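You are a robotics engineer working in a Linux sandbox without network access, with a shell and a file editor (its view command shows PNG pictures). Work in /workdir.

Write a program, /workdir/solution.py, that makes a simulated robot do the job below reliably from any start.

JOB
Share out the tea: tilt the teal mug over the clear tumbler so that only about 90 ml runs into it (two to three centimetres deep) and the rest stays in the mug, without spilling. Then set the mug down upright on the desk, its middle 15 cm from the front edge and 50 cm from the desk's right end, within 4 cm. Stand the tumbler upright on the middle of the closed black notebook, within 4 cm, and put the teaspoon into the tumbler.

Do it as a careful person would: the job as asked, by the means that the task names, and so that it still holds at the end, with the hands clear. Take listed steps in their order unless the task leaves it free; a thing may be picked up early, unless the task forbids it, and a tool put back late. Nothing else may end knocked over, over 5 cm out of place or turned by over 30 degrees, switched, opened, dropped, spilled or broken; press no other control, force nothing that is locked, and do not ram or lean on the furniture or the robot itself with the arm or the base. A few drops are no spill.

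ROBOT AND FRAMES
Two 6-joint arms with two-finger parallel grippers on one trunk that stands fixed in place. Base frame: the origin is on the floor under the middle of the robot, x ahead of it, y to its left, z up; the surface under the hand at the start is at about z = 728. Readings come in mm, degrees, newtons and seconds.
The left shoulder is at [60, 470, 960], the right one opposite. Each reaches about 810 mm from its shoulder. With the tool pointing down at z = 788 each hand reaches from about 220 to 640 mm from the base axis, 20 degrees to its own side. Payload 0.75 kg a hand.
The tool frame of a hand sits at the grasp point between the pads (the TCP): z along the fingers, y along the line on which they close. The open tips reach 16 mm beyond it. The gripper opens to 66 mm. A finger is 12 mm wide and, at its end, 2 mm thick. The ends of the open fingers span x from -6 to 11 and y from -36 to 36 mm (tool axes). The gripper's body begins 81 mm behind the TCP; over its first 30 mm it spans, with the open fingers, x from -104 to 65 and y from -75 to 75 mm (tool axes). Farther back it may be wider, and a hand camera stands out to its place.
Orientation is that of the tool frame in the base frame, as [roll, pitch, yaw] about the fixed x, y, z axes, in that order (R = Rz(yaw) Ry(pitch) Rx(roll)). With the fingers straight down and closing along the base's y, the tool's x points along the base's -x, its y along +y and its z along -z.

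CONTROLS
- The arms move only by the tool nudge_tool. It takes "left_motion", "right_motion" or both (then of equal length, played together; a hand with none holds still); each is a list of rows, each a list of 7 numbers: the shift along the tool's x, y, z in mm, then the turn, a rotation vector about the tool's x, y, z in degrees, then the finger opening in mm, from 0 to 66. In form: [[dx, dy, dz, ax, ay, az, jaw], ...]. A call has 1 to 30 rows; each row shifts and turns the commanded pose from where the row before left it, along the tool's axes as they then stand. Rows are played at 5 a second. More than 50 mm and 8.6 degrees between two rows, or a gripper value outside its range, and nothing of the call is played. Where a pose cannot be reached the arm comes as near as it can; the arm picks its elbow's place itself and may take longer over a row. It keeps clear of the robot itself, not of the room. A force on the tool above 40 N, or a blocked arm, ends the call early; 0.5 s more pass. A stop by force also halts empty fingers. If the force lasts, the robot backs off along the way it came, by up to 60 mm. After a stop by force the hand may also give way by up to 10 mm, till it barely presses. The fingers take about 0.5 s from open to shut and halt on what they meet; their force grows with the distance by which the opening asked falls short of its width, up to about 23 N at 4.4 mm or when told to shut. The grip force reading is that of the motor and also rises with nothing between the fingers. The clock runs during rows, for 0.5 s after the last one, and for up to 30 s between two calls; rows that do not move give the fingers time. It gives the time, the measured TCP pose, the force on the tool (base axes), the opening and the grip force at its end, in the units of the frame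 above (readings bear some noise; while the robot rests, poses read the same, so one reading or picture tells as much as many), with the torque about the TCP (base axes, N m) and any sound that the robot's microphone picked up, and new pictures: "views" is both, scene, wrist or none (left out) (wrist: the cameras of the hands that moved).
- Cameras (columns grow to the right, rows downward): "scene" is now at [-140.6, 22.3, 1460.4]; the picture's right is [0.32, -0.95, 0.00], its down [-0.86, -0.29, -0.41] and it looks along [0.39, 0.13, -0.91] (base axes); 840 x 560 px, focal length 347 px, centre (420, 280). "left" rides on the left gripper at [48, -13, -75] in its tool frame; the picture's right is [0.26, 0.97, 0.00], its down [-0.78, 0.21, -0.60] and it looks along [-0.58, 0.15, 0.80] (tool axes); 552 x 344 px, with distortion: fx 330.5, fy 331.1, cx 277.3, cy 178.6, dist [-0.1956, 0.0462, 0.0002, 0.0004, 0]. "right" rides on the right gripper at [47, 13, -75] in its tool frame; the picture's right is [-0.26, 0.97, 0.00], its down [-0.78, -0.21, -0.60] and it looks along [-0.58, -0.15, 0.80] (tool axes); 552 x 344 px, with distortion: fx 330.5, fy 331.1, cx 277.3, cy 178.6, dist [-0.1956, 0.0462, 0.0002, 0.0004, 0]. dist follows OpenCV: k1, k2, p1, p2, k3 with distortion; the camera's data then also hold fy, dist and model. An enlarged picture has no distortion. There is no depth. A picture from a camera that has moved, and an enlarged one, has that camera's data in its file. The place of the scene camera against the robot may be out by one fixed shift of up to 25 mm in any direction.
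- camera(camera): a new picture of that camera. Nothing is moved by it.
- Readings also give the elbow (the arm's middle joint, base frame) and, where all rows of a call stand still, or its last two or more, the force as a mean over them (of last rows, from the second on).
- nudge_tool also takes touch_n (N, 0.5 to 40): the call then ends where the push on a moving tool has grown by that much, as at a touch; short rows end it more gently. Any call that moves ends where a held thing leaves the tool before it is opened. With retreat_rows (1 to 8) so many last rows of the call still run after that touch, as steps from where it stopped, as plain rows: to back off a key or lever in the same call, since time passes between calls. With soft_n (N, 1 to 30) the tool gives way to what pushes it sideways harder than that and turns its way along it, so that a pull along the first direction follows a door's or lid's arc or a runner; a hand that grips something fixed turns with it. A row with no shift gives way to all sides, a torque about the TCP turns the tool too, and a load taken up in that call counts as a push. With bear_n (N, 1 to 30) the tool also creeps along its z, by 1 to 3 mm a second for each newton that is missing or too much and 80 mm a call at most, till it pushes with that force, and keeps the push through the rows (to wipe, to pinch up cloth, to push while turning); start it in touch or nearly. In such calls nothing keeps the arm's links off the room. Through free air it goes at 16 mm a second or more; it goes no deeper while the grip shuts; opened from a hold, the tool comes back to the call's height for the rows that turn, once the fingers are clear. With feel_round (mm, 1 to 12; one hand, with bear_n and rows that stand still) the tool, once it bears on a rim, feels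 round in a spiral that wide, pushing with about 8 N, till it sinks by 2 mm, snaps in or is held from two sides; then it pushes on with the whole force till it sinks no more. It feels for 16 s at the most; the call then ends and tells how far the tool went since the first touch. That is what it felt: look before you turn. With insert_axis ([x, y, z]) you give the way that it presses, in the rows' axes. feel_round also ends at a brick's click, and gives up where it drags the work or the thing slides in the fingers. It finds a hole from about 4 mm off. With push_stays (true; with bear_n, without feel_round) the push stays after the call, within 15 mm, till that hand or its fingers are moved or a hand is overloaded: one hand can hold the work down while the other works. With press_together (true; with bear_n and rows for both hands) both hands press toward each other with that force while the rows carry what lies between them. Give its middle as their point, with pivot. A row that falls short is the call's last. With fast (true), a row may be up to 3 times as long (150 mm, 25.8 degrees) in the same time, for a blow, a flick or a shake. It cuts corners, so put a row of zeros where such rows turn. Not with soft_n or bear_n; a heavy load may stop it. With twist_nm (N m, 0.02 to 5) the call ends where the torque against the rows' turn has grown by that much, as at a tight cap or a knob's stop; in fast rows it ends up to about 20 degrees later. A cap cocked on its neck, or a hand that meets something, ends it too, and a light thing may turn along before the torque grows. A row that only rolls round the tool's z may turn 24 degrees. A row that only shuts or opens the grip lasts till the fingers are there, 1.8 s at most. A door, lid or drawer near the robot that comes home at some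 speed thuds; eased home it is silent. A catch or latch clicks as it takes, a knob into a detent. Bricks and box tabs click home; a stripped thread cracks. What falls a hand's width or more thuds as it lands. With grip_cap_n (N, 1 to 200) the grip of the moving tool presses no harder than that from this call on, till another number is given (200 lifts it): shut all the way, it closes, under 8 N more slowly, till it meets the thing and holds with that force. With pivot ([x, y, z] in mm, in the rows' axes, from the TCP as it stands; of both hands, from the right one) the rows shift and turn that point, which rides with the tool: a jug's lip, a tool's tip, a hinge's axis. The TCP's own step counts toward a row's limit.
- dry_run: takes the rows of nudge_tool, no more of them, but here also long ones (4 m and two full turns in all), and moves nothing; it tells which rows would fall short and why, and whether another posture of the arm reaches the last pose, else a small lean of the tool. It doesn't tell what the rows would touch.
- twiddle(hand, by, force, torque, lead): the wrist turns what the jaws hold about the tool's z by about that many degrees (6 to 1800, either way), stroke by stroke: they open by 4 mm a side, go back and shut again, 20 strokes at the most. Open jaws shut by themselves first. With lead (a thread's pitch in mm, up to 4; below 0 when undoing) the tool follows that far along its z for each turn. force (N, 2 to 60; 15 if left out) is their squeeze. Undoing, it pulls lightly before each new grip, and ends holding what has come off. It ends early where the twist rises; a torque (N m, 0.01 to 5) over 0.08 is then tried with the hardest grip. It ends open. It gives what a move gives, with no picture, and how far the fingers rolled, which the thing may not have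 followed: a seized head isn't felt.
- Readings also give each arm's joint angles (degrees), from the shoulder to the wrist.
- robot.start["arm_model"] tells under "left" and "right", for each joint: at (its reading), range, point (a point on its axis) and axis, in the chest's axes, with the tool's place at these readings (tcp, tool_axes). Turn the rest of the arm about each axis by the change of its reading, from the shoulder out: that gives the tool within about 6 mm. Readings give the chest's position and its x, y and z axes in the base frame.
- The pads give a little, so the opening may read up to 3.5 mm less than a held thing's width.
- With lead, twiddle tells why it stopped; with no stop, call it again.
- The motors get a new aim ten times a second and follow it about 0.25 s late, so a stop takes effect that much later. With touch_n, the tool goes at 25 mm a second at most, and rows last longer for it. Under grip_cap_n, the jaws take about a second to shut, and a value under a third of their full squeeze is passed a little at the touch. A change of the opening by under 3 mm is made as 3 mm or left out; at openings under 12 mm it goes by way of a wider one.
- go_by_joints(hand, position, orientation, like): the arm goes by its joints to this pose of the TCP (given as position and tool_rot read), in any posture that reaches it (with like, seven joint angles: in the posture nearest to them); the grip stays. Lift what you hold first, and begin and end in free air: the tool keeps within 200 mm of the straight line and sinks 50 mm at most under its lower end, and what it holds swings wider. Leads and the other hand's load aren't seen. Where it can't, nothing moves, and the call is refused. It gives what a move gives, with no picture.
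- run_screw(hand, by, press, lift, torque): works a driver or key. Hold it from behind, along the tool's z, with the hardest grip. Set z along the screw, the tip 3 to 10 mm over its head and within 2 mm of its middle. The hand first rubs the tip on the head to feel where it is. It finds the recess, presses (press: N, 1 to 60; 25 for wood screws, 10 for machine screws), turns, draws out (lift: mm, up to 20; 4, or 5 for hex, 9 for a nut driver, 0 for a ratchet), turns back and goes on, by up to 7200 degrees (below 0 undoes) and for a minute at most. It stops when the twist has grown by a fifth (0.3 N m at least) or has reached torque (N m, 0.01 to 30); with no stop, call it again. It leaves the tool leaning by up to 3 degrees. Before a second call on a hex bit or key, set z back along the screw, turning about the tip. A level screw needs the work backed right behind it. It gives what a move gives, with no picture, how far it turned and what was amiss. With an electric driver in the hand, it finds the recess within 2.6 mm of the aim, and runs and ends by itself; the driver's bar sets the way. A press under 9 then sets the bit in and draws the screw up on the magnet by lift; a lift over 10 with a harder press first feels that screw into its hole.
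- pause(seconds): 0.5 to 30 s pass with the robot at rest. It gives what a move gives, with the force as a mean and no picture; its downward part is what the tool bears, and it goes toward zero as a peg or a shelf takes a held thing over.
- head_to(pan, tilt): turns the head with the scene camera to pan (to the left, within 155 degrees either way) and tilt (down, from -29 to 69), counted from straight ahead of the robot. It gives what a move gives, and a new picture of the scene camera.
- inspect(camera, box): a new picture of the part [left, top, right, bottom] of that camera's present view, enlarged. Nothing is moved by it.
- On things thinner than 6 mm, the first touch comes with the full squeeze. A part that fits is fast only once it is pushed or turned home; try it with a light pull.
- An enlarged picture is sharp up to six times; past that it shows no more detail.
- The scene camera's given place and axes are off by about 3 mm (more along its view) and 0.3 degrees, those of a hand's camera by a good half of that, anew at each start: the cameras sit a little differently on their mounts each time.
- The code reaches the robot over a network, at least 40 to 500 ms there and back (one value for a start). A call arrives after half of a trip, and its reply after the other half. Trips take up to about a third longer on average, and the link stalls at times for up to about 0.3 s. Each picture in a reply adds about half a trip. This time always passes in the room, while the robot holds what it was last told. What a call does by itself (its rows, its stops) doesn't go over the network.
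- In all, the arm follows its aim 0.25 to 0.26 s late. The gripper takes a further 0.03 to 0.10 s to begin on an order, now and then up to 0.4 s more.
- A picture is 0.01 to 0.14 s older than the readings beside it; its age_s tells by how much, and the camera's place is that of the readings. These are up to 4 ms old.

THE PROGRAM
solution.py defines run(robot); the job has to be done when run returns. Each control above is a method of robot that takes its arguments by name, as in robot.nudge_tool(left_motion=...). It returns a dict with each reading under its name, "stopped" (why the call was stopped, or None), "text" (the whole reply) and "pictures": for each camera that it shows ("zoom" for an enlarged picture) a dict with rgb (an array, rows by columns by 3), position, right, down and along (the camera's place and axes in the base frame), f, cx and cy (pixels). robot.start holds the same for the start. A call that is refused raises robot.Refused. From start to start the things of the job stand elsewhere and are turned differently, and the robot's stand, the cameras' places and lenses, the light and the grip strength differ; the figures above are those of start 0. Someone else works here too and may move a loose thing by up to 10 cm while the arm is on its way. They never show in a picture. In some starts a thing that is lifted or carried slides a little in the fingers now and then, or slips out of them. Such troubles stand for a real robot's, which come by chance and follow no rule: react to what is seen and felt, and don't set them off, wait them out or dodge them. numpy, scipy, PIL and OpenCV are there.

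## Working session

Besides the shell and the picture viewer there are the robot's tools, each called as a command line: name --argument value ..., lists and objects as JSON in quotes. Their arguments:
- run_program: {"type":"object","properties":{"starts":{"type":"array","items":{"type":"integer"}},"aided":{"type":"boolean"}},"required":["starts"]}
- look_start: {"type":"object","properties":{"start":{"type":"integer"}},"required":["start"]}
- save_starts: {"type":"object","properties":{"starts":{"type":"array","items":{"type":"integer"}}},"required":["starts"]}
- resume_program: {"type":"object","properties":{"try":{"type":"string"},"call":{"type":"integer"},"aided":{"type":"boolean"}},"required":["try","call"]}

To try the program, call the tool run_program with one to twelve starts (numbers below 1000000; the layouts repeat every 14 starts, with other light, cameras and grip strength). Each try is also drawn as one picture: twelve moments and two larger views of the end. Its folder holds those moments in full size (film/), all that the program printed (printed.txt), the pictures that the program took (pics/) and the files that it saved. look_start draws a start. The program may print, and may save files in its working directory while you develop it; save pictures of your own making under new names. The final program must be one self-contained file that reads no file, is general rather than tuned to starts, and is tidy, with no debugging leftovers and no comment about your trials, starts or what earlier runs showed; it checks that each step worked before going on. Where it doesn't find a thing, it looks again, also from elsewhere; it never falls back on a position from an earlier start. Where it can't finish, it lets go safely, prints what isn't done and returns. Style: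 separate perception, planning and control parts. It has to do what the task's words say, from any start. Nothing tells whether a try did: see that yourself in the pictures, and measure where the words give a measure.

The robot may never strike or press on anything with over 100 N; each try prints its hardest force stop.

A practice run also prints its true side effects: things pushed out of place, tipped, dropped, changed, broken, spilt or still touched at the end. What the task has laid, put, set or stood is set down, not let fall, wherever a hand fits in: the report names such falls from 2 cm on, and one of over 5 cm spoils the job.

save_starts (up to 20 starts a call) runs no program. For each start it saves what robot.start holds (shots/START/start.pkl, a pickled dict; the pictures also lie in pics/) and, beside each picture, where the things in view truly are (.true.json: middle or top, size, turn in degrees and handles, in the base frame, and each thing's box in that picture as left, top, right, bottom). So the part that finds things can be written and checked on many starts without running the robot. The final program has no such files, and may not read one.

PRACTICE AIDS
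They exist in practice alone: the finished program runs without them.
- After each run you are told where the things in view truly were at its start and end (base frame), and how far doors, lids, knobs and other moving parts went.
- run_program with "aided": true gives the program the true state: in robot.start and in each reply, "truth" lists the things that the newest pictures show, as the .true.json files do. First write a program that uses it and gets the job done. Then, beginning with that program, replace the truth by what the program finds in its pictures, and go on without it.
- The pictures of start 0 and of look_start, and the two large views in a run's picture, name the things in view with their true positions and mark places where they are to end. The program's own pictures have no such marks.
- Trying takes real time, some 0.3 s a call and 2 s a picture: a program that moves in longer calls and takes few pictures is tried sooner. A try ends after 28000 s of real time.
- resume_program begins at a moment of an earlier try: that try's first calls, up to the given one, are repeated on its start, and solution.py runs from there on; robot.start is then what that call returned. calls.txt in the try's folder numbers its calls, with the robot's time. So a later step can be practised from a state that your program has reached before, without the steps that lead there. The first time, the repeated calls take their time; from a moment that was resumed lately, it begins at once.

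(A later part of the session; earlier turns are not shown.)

```bash
cd /workdir/dev; wc -l src/*; cat src/a_head.py src/b_view.py
```

```text
   95 src/a_head.py
  183 src/b_view.py
  422 src/c_things.py
  429 src/d_plan.py
  165 src/e_arm.py
  463 src/f_job.py
 1757 total
"""Share out the tea: pour 90 ml from the mug into the tumbler, set the mug down at its
place, stand the tumbler on the notebook and put the teaspoon into it.

Lengths are in millimetres, angles in degrees, volumes in millilitres, places in the base frame.
"""
from collections import Counter, namedtuple
from contextlib import suppress
from functools import cached_property
from itertools import product

import cv2
import numpy as np
from scipy.spatial.transform import Rotation

# The job
SHARE = 90.0
MUG_FROM_FRONT, MUG_FROM_END = 150.0, 500.0

# The desk and the black platform that carries the arms
DESK = 728.0
PLATFORM_TOP, PLATFORM_FRONT, PLATFORM_SIDE = 833.0, 179.0, 600.0

# The things
MUG_HEIGHT, MUG_RADIUS, MUG_BORE, MUG_DEPTH, HANDLE_REACH = 96.0, 38.4, 34.3, 87.0, 77.0
TUMBLER_HEIGHT, TUMBLER_RADIUS, TUMBLER_FOOT, TUMBLER_BORE, TUMBLER_DEPTH = 90.7, 38.6, 36.0, 33.3, 77.7
MUG_SECTION, TUMBLER_SECTION = np.pi * MUG_BORE ** 2 / 1000, np.pi * TUMBLER_BORE ** 2 / 1000
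NOTEBOOK_LENGTH, NOTEBOOK_WIDTH, NOTEBOOK_THICKNESS = 210.0, 155.0, 13.0
SPOON_LENGTH, SPOON_WIDTH = 140.0, 9.0  # the width is that of its handle
BOWL = np.array([47.0, 0.0, 8.0])  # the middle of its bowl, from under its own middle

# A finger: its tip beyond the tool's origin, its middle and width along the tool's x, the slant of its edges
FINGER_TIP, FINGER_MIDDLE, FINGER_WIDTH, FINGER_TAPER = 16.0, 2.5, 12.0, 15.0


# ======================================================================================
# Geometry
# ======================================================================================

UP = np.array([0.0, 0.0, 1.0])
Pose = namedtuple("Pose", "position axes")


def unit(v):
    v = np.asarray(v, float)
    return v / np.linalg.norm(v, axis=-1, keepdims=True)


def heading(degrees):
    """Level unit vector(s) at an angle from the base's x."""
    a = np.radians(degrees)
    return np.stack([np.cos(a), np.sin(a), np.zeros_like(a)], -1)


def bearing(v):
    return float(np.degrees(np.arctan2(v[1], v[0])))


def wrap(degrees):
    return (degrees + 180.0) % 360.0 - 180.0


def turn(vector):
    """Rotation matrix of a rotation vector."""
    return Rotation.from_rotvec(vector, degrees=True).as_matrix()


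def turn_vector(matrix):
    return Rotation.from_matrix(matrix).as_rotvec(degrees=True)


def turn_onto(a, b):
    """The least rotation that takes unit vector a to b."""
    normal = np.cross(a, b)
    return turn(unit(normal + 1e-12) * np.degrees(np.arctan2(np.linalg.norm(normal), a @ b)))


def tilt_of(axis):
    return float(np.degrees(np.arccos(np.clip(axis[2], -1, 1))))


def at_height(point, z):
    return np.array([point[0], point[1], z], float)


def gap(a, b):
    """Level distance between two points."""
    return float(np.hypot(a[0] - b[0], a[1] - b[1]))


def circle(centre, axis, radius, count=90):
    """Points of a circle and their outward directions."""
    outward = heading(np.linspace(0, 360, count, endpoint=False)) @ turn_onto(UP, axis).T
    return centre + radius * outward, outward


# ======================================================================================
# Perception: pictures and outline fitting
# ======================================================================================

class View:
    """One picture with the pose and lens of its camera."""

    def __init__(self, picture, shift=(0, 0, 0)):
        self.rgb = picture["rgb"].astype(np.float32)
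        self.height, self.width = self.rgb.shape[:2]
        self.position = np.asarray(picture["position"], float) + shift
        self.axes = np.array([picture["right"], picture["down"], picture["along"]], float)
        self.focal = np.array([picture["f"], picture.get("fy", picture["f"])])
        self.centre = np.array([picture["cx"], picture["cy"]]) - 0.5
        self.k1, self.k2 = picture["dist"][:2] if "dist" in picture else (0.0, 0.0)
        self.blocked = np.zeros((self.height, self.width), np.uint8)

    def project(self, points):
        local = (points - self.position) @ self.axes.T
        flat = local[..., :2] / np.maximum(local[..., 2:], 1e-3)
        r2 = np.minimum((flat ** 2).sum(-1, keepdims=True), 2.0)
        return flat * (1 + self.k1 * r2 + self.k2 * r2 ** 2) * self.focal + self.centre

    def on_plane(self, pixels, z):
        """Where the rays of these pixels meet the level plane at height z."""
        flat = bent = (np.asarray(pixels, float) - self.centre) / self.focal
        for _ in range(8):
            r2 = (flat ** 2).sum(-1, keepdims=True)
            flat = bent / (1 + self.k1 * r2 + self.k2 * r2 ** 2)
        ray = flat @ self.axes[:2] + self.axes[2]
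        return self.position + ray * (z - self.position[2]) / ray[..., 2:]

    def scale(self, points):
        """Pixels per millimetre at these points."""
        return self.focal[0] / ((points - self.position) @ self.axes[2])

    def silhouette(self, points):
        """The pixels covered by the convex body that these points span."""
        corners = np.clip(self.project(points), -1e4, 1e4).round().astype(np.int32)
        return cv2.fillConvexPoly(np.zeros_like(self.blocked), cv2.convexHull(corners), 1)

    def block_black(self):
        """Blocks out black patches, such as a hand, all but their borders."""
        black = (self.rgb.max(-1) < 90) & (np.ptp(self.rgb, axis=-1) < 25)
        self.blocked |= cv2.dilate(cv2.erode(black.astype(np.uint8), np.ones((13, 13))), np.ones((9, 9)))

    def shows(self, pixels, margin=1):
        inside = ((pixels >= margin) & (pixels <= [self.width - 1 - margin, self.height - 1 - margin])).all(-1)
        return inside & (sample(self.blocked, pixels) == 0)

    def behind_platform(self, points):
        """Which of these points the platform hides."""
        reach = (PLATFORM_TOP - self.position[2]) / np.minimum(points[..., 2:] - self.position[2], -1e-3)
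        crossing = self.position + reach * (points - self.position)
        covered = (crossing[..., 0] < PLATFORM_FRONT + 6) & (np.abs(crossing[..., 1]) < PLATFORM_SIDE + 6)
        return covered & (points[..., 2] < PLATFORM_TOP - 30)

    def top_view(self, image, centre, size, step, angle=0.0):
        """An image resampled on a level grid (rows along the angle): values, what is seen, points."""
        rows, columns = (np.arange(-half, half + 1) * step for half in (int(s / 2 / step) for s in size))
        points = centre + rows[:, None, None] * heading(angle) + columns[None, :, None] * heading(angle + 90)
        blur = 0.4 * step * abs(self.scale(centre))
        pixels = self.project(points)
        values = sample(cv2.GaussianBlur(image, (0, 0), min(blur, 4.0)) if blur > 0.5 else image, pixels)
        return values, self.shows(pixels) & ~self.behind_platform(points), points

    @cached_property
    def _smooth(self):
        return np.moveaxis(cv2.GaussianBlur(self.rgb, (0, 0), 0.7), -1, 0)

    @cached_property
    def red(self):
        return np.log(self._smooth[0] + 15)

    @cached_property
    def light(self):
        return np.log(self._smooth.sum(0) + 30)

    @cached_property
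    def teal(self):
        r, g, b = self._smooth
        return 3 * ((g + b) / 2 - r) / (r + g + b + 30)

    @cached_property
    def white(self):
        """Higher on the mug's rim than on its body, even where that glares."""
        return self.red - np.maximum(self.teal, 0)

    @cached_property
    def warmth(self):
        """High on wood, low on metal and on anything grey or black."""
        r, _, b = self._smooth
        return (r - b) / (r + b + 40)


def sample(image, pixels):
    pixels = np.clip(pixels, -1e4, 1e4).astype(np.float32)
    if pixels.ndim == 2:
        return sample(image, pixels[None])[0]
    return cv2.remap(image, pixels[..., 0], pixels[..., 1], cv2.INTER_LINEAR, borderMode=cv2.BORDER_REPLICATE)


def ramp(values, low, high):
    return np.clip((values - low) / (high - low), 0, 1)


def correlate(values, template):
    """The mean of the values under a template, at every place."""
    template = (template / template.sum()).astype(np.float32)
    return cv2.filter2D(values.astype(np.float32), -1, template, borderType=cv2.BORDER_CONSTANT)


# A stretch of a thing's outline. The image falls outward across it or, where ridge gives a
# half width, is darkest on it. It lies pad beyond the points, as the edge of a rounded body does.
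Contour = namedtuple("Contour", "points outward image ridge pad", defaults=(0.0, 0.0))
Fit = namedtuple("Fit", "params quality")


def contour_pixels(view, contour):
    """Pixels of a contour and its outward normals in the picture."""
    pixels = view.project(contour.points)
    along = unit(np.gradient(pixels, axis=0) + 1e-9)
    normals = np.stack([along[:, 1], -along[:, 0]], 1)
    away = view.project(contour.points + contour.outward) - pixels
    normals *= np.where((normals * away).sum(1, keepdims=True) < 0, -1, 1)
    return pixels + normals * contour.pad * view.scale(contour.points)[:, None], normals


def search_edges(view, contour, reach):
    """For each contour point, the best edge or ridge along its normal."""
    pixels, normals = contour_pixels(view, contour)
    scale = float(np.clip(np.median(view.scale(contour.points)), 0.1, 8))
    span = max(2, round(2 * contour.ridge * scale)) if contour.ridge else 3
    count = int(2 * max(reach * scale, 2.0)) + span
    offsets = np.arange(-count, count + 1) / 2
    places = pixels[:, None] + offsets[None, :, None] * normals[:, None]
    profile = cv2.GaussianBlur(sample(contour.image, places), (0, 0), 1.2, sigmaY=0.01)
    inner, middle, outer = profile[:, :-2 * span], profile[:, span:-span], profile[:, 2 * span:]
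    response = np.minimum(inner, outer) - middle if contour.ridge else inner - outer
    places, offsets = places[:, span:-span], offsets[span:-span]
    response = response * view.shows(places, 3)
    best = (response * (1 - 0.5 * (offsets / offsets[-1]) ** 2)).argmax(1)
    strength = response[np.arange(len(best)), best]
    near = np.abs(np.arange(len(offsets)) - best[:, None]) <= span
    weight = (np.maximum(response - 0.6 * strength[:, None], 0) + 1e-9) * near
    found = (weight * offsets).sum(1) / weight.sum(1)
    usable = view.shows(pixels, 3) & ~view.behind_platform(contour.points)
    return pixels + found[:, None] * normals, normals, strength, usable


def fit_outline(view, outline, start, spread, reaches, contrast=0.12, in_view=0.4):
    """Moves a model's outline onto the picture's edges, seeking as far as each reach in turn.

    outline(params) gives the contours, and spread how far each parameter may be from its start.
    The quality is the share of the outline in view that ends on an edge; at least in_view of it should be.
    """
    start, spread = np.asarray(start, float), np.asarray(spread, float)
    params = start.copy()
    for reach in reaches:
        contours = outline(params)
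        found, normals, strength, usable = map(np.concatenate, zip(*(search_edges(view, c, reach) for c in contours)))
        weight = ramp(strength, contrast, 2 * contrast) * usable
        scale = abs(float(np.median(view.scale(contours[0].points))))
        noise = max(0.5, 0.2 * reach * scale)

        def misses(p):
            return ((np.concatenate([contour_pixels(view, c)[0] for c in outline(p)]) - found) * normals).sum(1)

        miss, change = misses(params), np.zeros(len(params))
        slope = np.stack([(misses(params + nudge) - miss) / 0.01 for nudge in 0.01 * np.eye(len(params))], 1)
        for _ in range(10):
            trust = weight / (noise ** 2 + (miss + slope @ change) ** 2)
            change = -np.linalg.solve(slope.T @ (trust[:, None] * slope) + np.diag(spread ** -2.0),
                                      slope.T @ (trust * miss) + (params - start) / spread ** 2)
        params = params + change
    agree = (np.abs(misses(params)) < max(1.5, 0.8 * scale)) & (weight > 0.3)
    return Fit(params, agree.sum() / max(usable.sum(), in_view * len(usable)))


def best_fit(fits):
    return max(fits, key=lambda fit: fit.quality)
```

```bash
cd /workdir/dev; cat src/c_things.py
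```

```text
# ======================================================================================
# Perception: the things
# ======================================================================================

Vessel = namedtuple("Vessel", "rim axis handle", defaults=(UP, None))
Flat = namedtuple("Flat", "centre yaw")
Edge = namedtuple("Edge", "point outward")


def camera_shift(view, guess=(0, 0, 0), spread=(25, 25, 25)):
    """How far the head camera lies from its given place, by the edges of the robot's platform."""
    def outline(shift):
        front = np.linspace([PLATFORM_FRONT, -520, PLATFORM_TOP], [PLATFORM_FRONT, 520, PLATFORM_TOP], 60)
        contours = [Contour(front - shift, heading(0), -view.red)]
        for sign in (-1, 1):
            side = np.linspace([-160, 0, 0], [160, 0, 0], 50) + [0, sign * PLATFORM_SIDE, PLATFORM_TOP]
            contours.append(Contour(side - shift, heading(90 * sign), -view.red))
        return contours

    fit = fit_outline(view, outline, guess, spread, [45, 25, 12, 6, 3], contrast=0.2)
    return fit.params if fit.quality > 0.4 else None


def mug_outline(view, rim, axis, count=90):
    """The white rim, the two sides and the rounded foot of the mug."""
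    toward = view.position - rim
    above = toward @ axis
    toward = toward - above * axis
    nearness = min(MUG_RADIUS / np.linalg.norm(toward), 0.99)
    toward = unit(toward)
    across = np.cross(axis, toward)
    contours = [Contour(*circle(rim - 0.3 * axis, axis, MUG_RADIUS - 0.4, count), view.white)]
    for sign in (-1, 1):
        outward = nearness * toward + sign * np.sqrt(1 - nearness ** 2) * across
        side = rim + MUG_RADIUS * outward - np.linspace(8, MUG_HEIGHT - 10, 25)[:, None] * axis
        contours.append(Contour(side, outward, view.teal))
    arc = np.linspace(-1, 1, 40)
    arc = arc * np.arccos(nearness) if above > -MUG_HEIGHT else np.pi + arc * np.arccos(-nearness)
    outward = np.cos(arc)[:, None] * toward + np.sin(arc)[:, None] * across
    rounding = 8.0
    foot = rim - (MUG_HEIGHT - rounding) * axis + (MUG_RADIUS - rounding) * outward
    return contours + [Contour(foot, outward - axis, view.teal, pad=rounding)]


def teal_blobs(view, z):
    """Places at height z of the teal patches that may belong to the mug, the largest first."""
    _, g, b = np.moveaxis(view.rgb, -1, 0)
    mask = (view.teal > 0.25) & (g > 0.75 * b) & (b > 0.6 * g) & (g > 40)
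    _, _, stats, centres = cv2.connectedComponentsWithStats(mask.astype(np.uint8))
    places = view.on_plane(centres[1:], z)
    areas = stats[1:, cv2.CC_STAT_AREA] / view.scale(places) ** 2
    return [places[i] for i in np.argsort(-areas) if 200 < areas[i] < 20000 and np.linalg.norm(places[i, :2]) < 1000]


def rim_places(view, image, centre, size, ridge):
    """Places around a centre where a rim shows, as a dark ridge or a bright edge, the best first."""
    margin = int(TUMBLER_RADIUS) + 5
    values, seen, points = view.top_view(image, centre, np.add(size, 2 * margin), 1.0)
    values = np.where(seen, values, np.nan)
    rows, columns = np.subtract(values.shape, 2 * margin)

    def shifted(offset):
        row, column = margin + offset[:2].round().astype(int)
        return values[row:row + rows, column:column + columns]

    score = np.zeros((rows, columns), np.float32)
    for outward in heading(np.arange(0, 360, 6)):
        inner, middle, outer = (shifted(outward * (TUMBLER_RADIUS + d)) for d in (-3, 0, 3))
        response = np.minimum(inner, outer) - middle if ridge else (inner - outer) / 3
        score += np.nan_to_num(np.clip(response, -0.03, 0.15))
    places = []
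    for _ in range(3):
        row, column = np.unravel_index(score.argmax(), score.shape)
        places.append(points[margin + row, margin + column])
        cv2.circle(score, (int(column), int(row)), 8, -9, -1)
    return places


def find_mug(view, near):
    """The mug standing on the desk near a place."""
    rim = at_height(near, DESK + MUG_HEIGHT)
    fit = best_fit(fit_outline(view, lambda p: mug_outline(view, p, UP), place, [20, 20, 1], [12, 8, 4, 2, 2])
                   for place in rim_places(view, view.red, rim, (150, 150), ridge=False))
    if fit.quality < 0.55:
        return None
    rim = at_height(fit.params, rim[2])
    return Vessel(rim, UP, handle_bearing(view, rim))


def find_held_mug(view, guess):
    """The mug in the air, near a guess. Its distance shows only in its size, so that is fitted last, on close edges."""
    sway, sight = turn_onto(UP, guess.axis), turn_onto(UP, unit(view.position - guess.rim))

    def pose(p):
        return guess.rim + sight @ p[:3], turn(sway @ [p[3], p[4], 0]) @ guess.axis

    def outline(p):
        return mug_outline(view, *pose(p))

    fit = best_fit(fit_outline(view, outline, [*offset, 0, 0, 0], [20, 20, 1, 8, 8], [15, 12, 8, 4, 2])
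                   for offset in ((0, 0), (15, 0), (-15, 0), (0, 15), (0, -15)))
    fit = fit_outline(view, outline, fit.params, [5, 5, 10, 3, 3], [2, 1, 1])
    return Vessel(*pose(fit.params)) if fit.quality > 0.52 else None


def mug_silhouette(view, rim):
    return view.silhouette(np.vstack([circle(rim + z * UP, UP, MUG_RADIUS + 2)[0] for z in (1, 6 - MUG_HEIGHT)]))


def handle_bearing(view, rim):
    """The way the handle points, from the teal that shows beside the mug's body."""
    evidence = ((view.teal > 0.12) - np.float32(0.4)) * (mug_silhouette(view, rim) == 0)
    evidence = cv2.GaussianBlur(evidence, (0, 0), 2 * view.scale(rim))
    arc = np.radians(np.linspace(-80, 80, 40))
    radii, drops = MUG_RADIUS + (HANDLE_REACH - 5 - MUG_RADIUS) * np.cos(arc), 44 + 30 * np.sin(arc)
    bearings = np.arange(-180, 180, 3.0)
    handles = rim + radii[None, :, None] * heading(bearings)[:, None] - drops[None, :, None] * UP
    return float(bearings[sample(evidence, view.project(handles)).sum(1).argmax()])


def glass_rim(view, rim, axis):
    return [Contour(*circle(rim, axis, TUMBLER_RADIUS), view.light, ridge=2.0)]


def white_rim(view, rim, axis):
    return [Contour(*circle(rim, axis, MUG_RADIUS), view.red)]


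def tea_below_rim(view, rim, bore, drops):
    """How far below a rim the tea stands, from where it meets the far wall."""
    outward = heading(bearing(rim - view.position) + np.linspace(-35, 35, 30))
    fit = best_fit(fit_outline(view, lambda p: [Contour(rim - p[0] * UP + bore * outward, outward, -view.light)],
                               [drop], [20], [6, 3, 2], contrast=0.08) for drop in drops)
    return float(fit.params[0]) if fit.quality > 0.52 else None


def tea_in_mug(view, mug):
    rim = fit_outline(view, lambda p: mug_outline(view, p, UP), mug.rim, [10, 10, 10], [3, 2, 2]).params
    drop = tea_below_rim(view, rim, MUG_BORE, range(20, 80, 10))
    return None if drop is None else MUG_SECTION * (MUG_DEPTH - drop)


def tea_in_tumbler(view, tumbler):
    drop = tea_below_rim(view, tumbler.rim, TUMBLER_BORE, range(30, 80, 8))
    return None if drop is None else TUMBLER_SECTION * (TUMBLER_DEPTH - drop)


def find_tumbler(view, near, size, tea, least=0.4):
    """The tumbler with so much tea in it, in an area around a place, if at least this share of it shows.

    It stands on the desk, or else leans with its foot on the edge of something flat.
    """
    drop = TUMBLER_DEPTH - tea / TUMBLER_SECTION
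    places = rim_places(view, view.light, at_height(near, DESK + TUMBLER_HEIGHT), size, ridge=True)

    def pose(p):
        axis = turn([p[3], p[4], 0]) @ UP
        return at_height(p, DESK + TUMBLER_HEIGHT * axis[2] + TUMBLER_FOOT * np.hypot(*axis[:2])), axis

    def outline(p):
        rim, axis = pose(p)
        rim, far = rim + p[2] * UP, heading(bearing(rim - view.position) + np.linspace(-80, 80, 45))
        level = Contour(rim - drop * axis + TUMBLER_BORE * far, far, -view.light)
        return glass_rim(view, rim, axis) + [level] * (tea > 0)

    def fit_with(lean, reaches):
        return best_fit(fit_outline(view, outline, [*place[:2], 0, 0, 0], [10, 10, 1, lean, lean], reaches, 0.06)
                        for place in places)

    standing, leaning = fit_with(0.01, [3, 2, 2]), fit_with(9, [12, 8, 4, 2, 2])
    fit = leaning if leaning.quality > max(standing.quality + 0.25, 0.6) else standing
    return Vessel(*pose(fit.params)) if fit.quality > least else None


def find_tumbler_on(view, notebook):
    """The tumbler on the black cover, where its rim is faint but its sides and the foot of its tea shine."""
    top = notebook.centre[2] + TUMBLER_HEIGHT

    def outline(p):
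        rim = at_height(p, top)
        toward = bearing(view.position - rim)
        contours = glass_rim(view, rim, UP)
        for outward in heading(toward + np.array([-86, 86])):
            side = np.linspace(TUMBLER_RADIUS * outward - 25 * UP, TUMBLER_FOOT * outward - 75 * UP, 25)
            contours.append(Contour(rim + side, outward, view.red))
        front = heading(toward + np.linspace(-45, 45, 30))
        foot = rim - TUMBLER_DEPTH * UP + (TUMBLER_BORE + 1) * front
        return contours + [Contour(foot, front - UP, view.red)]

    steps = np.arange(-84, 85, 14)
    fit = best_fit(fit_outline(view, outline, notebook.centre[:2] + offset, [15, 15], [9, 4, 2, 2], contrast=0.06)
                   for offset in product(steps, steps))
    return Vessel(at_height(fit.params, top)) if fit.quality > 0.45 else None


def find_rim(view, guess, outline, reach):
    """A vessel's rim as a hand's camera sees it, within reach of a guess."""
    sway = turn_onto(UP, guess.axis)

    def pose(p):
        return guess.rim + p[:3], turn(sway @ [p[3], p[4], 0]) @ guess.axis

    steps = np.arange(-(reach // 10), reach // 10 + 1) * 10
    fit = best_fit(fit_outline(view, lambda p: outline(view, *pose(p)), [*sway @ [a, b, 0], 0, 0], [15, 15, 10, 3, 3],
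                               [8, 4, 2, 2], contrast=0.08) for a, b in product(steps, steps))
    return Vessel(*pose(fit.params), guess.handle) if fit.quality > 0.45 else None


def find_gripped_mug(view, gripped, tool):
    """The mug as the camera of the hand that holds it sees it; it may have slid and swung since it was gripped."""
    def pose(p):
        swing = turn(tool.axes @ [p[3], p[4], 0])
        rim = gripped.rim + tool.axes @ [p[0], p[1], 0] - p[2] * gripped.axis
        return tool.position + swing @ (rim - tool.position), swing @ gripped.axis

    bite = (gripped.rim - tool.position) @ gripped.axis + FINGER_TIP
    fits = [fit_outline(view, lambda p: mug_outline(view, *pose(p), count=240), [shift, 0, slide, 0, swing],
                        [4, 1.5, 10, 1.5, 6], [6, 4, 2, 2], contrast=0.08, in_view=0.2)
            for shift, slide, swing in product((-6, 0, 6), np.arange(0, bite, 8), (0, -14, 14))]
    fit = best_fit(fit._replace(quality=fit.quality * (fit.params[2] < bite + 3)) for fit in fits)
    return Vessel(*pose(fit.params)) if fit.quality > 0.5 else None


def template_grid(half, step, yaw):
    """Coordinates along and across a thing with this yaw, for the cells of a template."""
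    x, y = np.meshgrid(*[np.arange(-int(half / step), int(half / step) + 1) * step] * 2, indexing="ij")
    c, s, _ = heading(yaw)
    return c * x + s * y, c * y - s * x


def best_match(scorer, yaws, points):
    """Score, place and yaw of the best cell that a scorer gives over all yaws."""
    matches = []
    for yaw in yaws:
        score = scorer(yaw)
        matches.append((float(score.max()), points[np.unravel_index(score.argmax(), score.shape)], float(yaw)))
    return max(matches, key=lambda match: match[0])


def find_notebook(view, near, size, least=0.42):
    """The black notebook, within an area around a place, if at least this share of it shows."""
    top, step = DESK + NOTEBOOK_THICKNESS, 4.0
    rgb, seen, points = view.top_view(view.rgb, at_height(near, top), np.add(size, 280), step)
    brightness = rgb.max(-1)
    dark = (1 - 2 * ramp(brightness / np.median(brightness[seen]), 0.45, 0.7)) * seen

    def scorer(yaw):
        along, across = template_grid(160, step, yaw)
        beyond = np.maximum(np.abs(along) - NOTEBOOK_LENGTH / 2, np.abs(across) - NOTEBOOK_WIDTH / 2)
        return np.minimum(correlate(dark, beyond < -2), correlate(-dark, (beyond > 4) & (beyond < 20)) + 0.2)

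    score, centre, yaw = best_match(scorer, range(0, 180, 4), points)

    def outline(p):
        contours = []
        for quarter in range(4):
            depth, width = (NOTEBOOK_LENGTH, NOTEBOOK_WIDTH)[::-1 if quarter % 2 else 1]
            outward, along = heading(p[2] + 90 * quarter), heading(p[2] + 90 * quarter + 90)
            side = at_height(p, top) + outward * depth / 2 + np.linspace(-0.45, 0.45, 30)[:, None] * width * along
            contours.append(Contour(side, outward, -view.red))
        return contours

    fit = fit_outline(view, outline, [*centre[:2], yaw], [8, 8, 4], [12, 8, 6])
    return Flat(at_height(fit.params, top), fit.params[2]) if score > least else None


def spoon_shape(along):
    """Half width and height of the spoon at distances from its middle toward the bowl."""
    handle = np.interp(along, [-70, -67, -62, -45, 0, 18, 26], [0, 3.5, 4.5, 4.3, 2.8, 2.2, 3.5], left=-9, right=-9)
    bowl = 14.3 * np.sqrt(np.maximum(1 - ((along - 47) / 23) ** 2, 0))
    height = np.interp(along, [-70, -50, -20, 10, 25, 70], [2, 3, 8, 13, 11, 8])
    return np.where(along > SPOON_LENGTH / 2, -9, np.where(along > 24, np.maximum(bowl, handle), handle)), height


def find_spoon(view, near, size, yaws=range(0, 360, 5)):
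    """The teaspoon on the desk, within an area around a place; its yaw points to the bowl."""
    step = 1.5
    warmth, seen, points = view.top_view(view.warmth, at_height(near, DESK + 7), np.add(size, 170), step)
    wood = np.percentile(warmth[seen], 70) if seen.any() else 0
    if wood < 0.05:
        return None
    metal = ramp(1 - warmth / wood, 0.15, 0.55)
    metal, bare = np.where(seen, metal, 0.45), np.where(seen, 1 - metal, 0.65)

    def scorer(yaw):
        along, across = template_grid(86, step, yaw)
        beside = np.abs(across) - spoon_shape(along)[0]
        score = 1.0
        for part in (along < 22, along > 26):
            margins = [correlate(bare, part & (beside > 4) & (beside < 11) & (sign * across > 0)) for sign in (-1, 1)]
            score = score * np.maximum(correlate(metal, part & (beside < 0.5)) + np.minimum(*margins) - 1, 0)
        return np.sqrt(score)

    score, centre, yaw = best_match(scorer, yaws, points)

    def outline(p):
        along = np.r_[np.linspace(-69, 22, 40), 47 - 22.8 * np.cos(np.linspace(0.3, np.pi, 30))]
        half_width, height = spoon_shape(along)
        spine = p[:3] + along[:, None] * heading(p[3]) + height[:, None] * UP
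        sides = [spine + half_width[:, None] * heading(p[3] + side) for side in (-90, 90)]
        return [Contour(points, points - spine, -view.warmth) for points in sides]

    fit = fit_outline(view, outline, [*centre[:2], DESK, yaw], [6, 6, 2, 4], [5, 3, 2, 2], contrast=0.1 * wood)
    return Flat(at_height(fit.params, DESK), fit.params[3]) if score > max(0.3, 0.9 - fit.quality) else None


def search_spoon(view, near, size):
    """Like find_spoon, but passes over other long metal things, which lack the teaspoon's narrow neck."""
    spoon = find_spoon(view, near, size)
    if spoon is None:
        return None
    neck = spoon.centre + 9 * heading(spoon.yaw) + 12 * UP
    warmth, seen, _ = view.top_view(view.warmth, neck, (22, 60), 1.0, spoon.yaw)
    across = np.where(seen, warmth, warmth.max()).mean(0)
    metal = across < 0.6 * across[24:37].min() + 0.4 * np.percentile(across, 80)
    return spoon if metal[18:43].sum() < SPOON_WIDTH + 2 else None


def changes(view, before, centre, size, centre_before=None):
    """Where a picture differs from an earlier one, on a level grid of millimetres; and the grid's points."""
    now, seen, points = view.top_view(view.rgb, centre, size, 1.0)
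    then, seen_then, _ = before.top_view(before.rgb, centre if centre_before is None else centre_before, size, 1.0)
    ratio = np.log((now + 15) / (then + 15))
    ratio -= np.median(ratio[seen & seen_then], 0)
    return ramp(np.abs(ratio).max(-1), 0.25, 0.5) * (seen & seen_then), points


def bowl_template(view, bowl, axes):
    """A teaspoon's neck and bowl on a level grid around the bowl, and strips beside the neck and around the bowl."""
    along = np.linspace(0, SPOON_LENGTH / 2, 50)
    body = np.zeros((141, 141), np.uint8)
    for x, radius, z in zip(along - BOWL[0], *spoon_shape(along)):
        section = np.array([[x, -radius, z], [x, radius, z], [x, 0, z - 0.5 * radius]]) - BOWL[2] * UP
        cells = view.on_plane(view.project(bowl + section @ axes.T), bowl[2]) - bowl + 70
        cv2.fillConvexPoly(body, cells[:, 1::-1].round().astype(np.int32), 1)
    body = cv2.morphologyEx(body, cv2.MORPH_CLOSE, np.ones((3, 3)))
    beside = cv2.distanceTransform(1 - body, cv2.DIST_L2, 3)
    ahead, across = template_grid(70, 1, bearing(view.on_plane(view.project(bowl + axes[:, 0]), bowl[2]) - bowl))
    sector = np.digitize(np.degrees(np.arctan2(across, ahead)), [-135, -45, 45, 135])
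    return body, [(beside > 3) & (beside < 9) & (sector == i) for i in range(5)]


def find_held_spoon(view, before, frame, on_its_side):
    """The level shift of the held teaspoon's bowl from where a frame puts it, by a picture taken without it."""
    bowl = frame.position + frame.axes @ BOWL
    changed, points = changes(view, before, bowl, (220, 220))

    def scorer(swing):
        axes = turn(swing * unit(bowl - view.position)) @ frame.axes
        templates = (bowl_template(view, bowl, axes @ turn([90 * on_its_side * way, 0, 0])) for way in (-1, 1))
        return np.max([correlate(changed, body) - np.max([correlate(changed, strip) for strip in strips], 0)
                       for body, strips in templates], 0)[70:-70, 70:-70]

    score, place, _ = best_match(scorer, range(-20, 21, 10), points[70:-70, 70:-70])
    return place - bowl if score > 0.3 else None


def spoon_shows_in(view, tumbler, before, tumbler_before):
    """Whether something has come to stand in the tumbler's tea since an earlier picture."""
    surface, surface_before = (vessel.rim - 0.55 * TUMBLER_HEIGHT * UP for vessel in (tumbler, tumbler_before))
    changed, points = changes(view, before, surface, (120, 120), surface_before)
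    inside = np.linalg.norm(points - surface, axis=-1) < TUMBLER_BORE - 3
    return cv2.erode(changed, np.ones((2, 2)))[inside].sum() > 30


def bare_wood(view, near, size, step):
    """The desk top around a place, seen from above: its colours and where it is bare."""
    rgb, seen, _ = view.top_view(view.rgb, at_height(near, DESK), size, step)
    warmth = (rgb[..., 0] - rgb[..., 2]) / (rgb[..., 0] + rgb[..., 2] + 40)
    wood = seen & (warmth > 0.6 * np.percentile(np.r_[0, warmth[seen]], 80))
    return rgb, cv2.erode(wood.astype(np.uint8), np.ones((9, 9))) > 0


def wood_grain(view, near):
    """The bearing of the desk's grain, which runs along it, taken toward the robot's right."""
    rgb, wood = bare_wood(view, near, (400, 700), 1.5)
    dx, dy = np.gradient(cv2.GaussianBlur(np.log(rgb.sum(-1) + 30), (0, 0), 1.5))
    slopes = (dx + 1j * dy)[wood]
    return float(np.degrees(np.angle((slopes ** 2 / (np.abs(slopes) ** 2 + 1e-5)).sum())) / 2 - 90)


def edge_lengths(view, centre, size, outward, desk_colour, beyond):
    """For lines square to a bearing: over how many millimetres each has the desk on its inside only."""
    step, band = 2.0, 5
    rgb, seen, points = view.top_view(view.rgb, centre, size, step, outward)
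    colour = np.log(rgb + 12) - np.log(desk_colour + 12)
    unlit = cv2.dilate((~seen | (rgb.max(-1) < 0.38 * desk_colour[0])).astype(np.uint8), np.ones((band, 1))) > 0
    tint = np.linalg.norm(colour - colour.mean(-1, keepdims=True), axis=-1)
    desk = ramp(tint, 0.24, 0.14) * ramp(colour.mean(-1), -0.45, -0.25) * ~unlit
    desk = ramp(cv2.blur(desk, (7, band)), 0.5, 0.9)
    colour, lasting = cv2.blur(colour, (3, band)), 1.0
    for rows in range(band + 1, band + 2 + int(beyond / step), band):
        change = ramp(np.linalg.norm(colour - np.roll(colour, -rows, 0), axis=-1), 0.15, 0.4)
        lasting = np.minimum(lasting, change * (1 - 0.8 * np.roll(desk, -rows, 0)))
    lengths = step * (desk * lasting * ~np.roll(unlit, -band - 1, 0)).sum(1)
    return lengths[:-rows], points[:-rows, points.shape[1] // 2] + (band + 1) / 2 * step * heading(outward)


def find_edge(view, inside, centre, size, outward, beyond):
    """The desk's edge that faces about this bearing: the first clear one in an area around a centre."""
    rgb, wood = bare_wood(view, inside, (250, 400), 2.0)
    if wood.sum() < 300:
        return None
    scans = [(*edge_lengths(view, at_height(centre, DESK), size, angle, np.median(rgb[wood], 0), beyond), angle)
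             for angle in outward + np.arange(-6, 7)]
    longest = max(lengths.max() for lengths, _, _ in scans)
    if longest < 70:
        return None
    lines = [(lengths[i], i, points[i], angle) for lengths, points, angle in scans
             for i in np.flatnonzero(lengths > 0.55 * longest)]
    first = min(line[1] for line in lines)
    _, _, point, angle = max((line for line in lines if line[1] < first + 20), key=lambda line: line[0])
    return Edge(point, angle)


def aim_by_landmark(view, pivot, seen_at, true_place):
    """Turns a hand's camera about the wrist so that a landmark shows at its true place."""
    correction = turn_onto(unit(seen_at - pivot), unit(true_place - pivot))
    view.position = true_place + correction @ (view.position - seen_at)
    view.axes = view.axes @ correction.T
```

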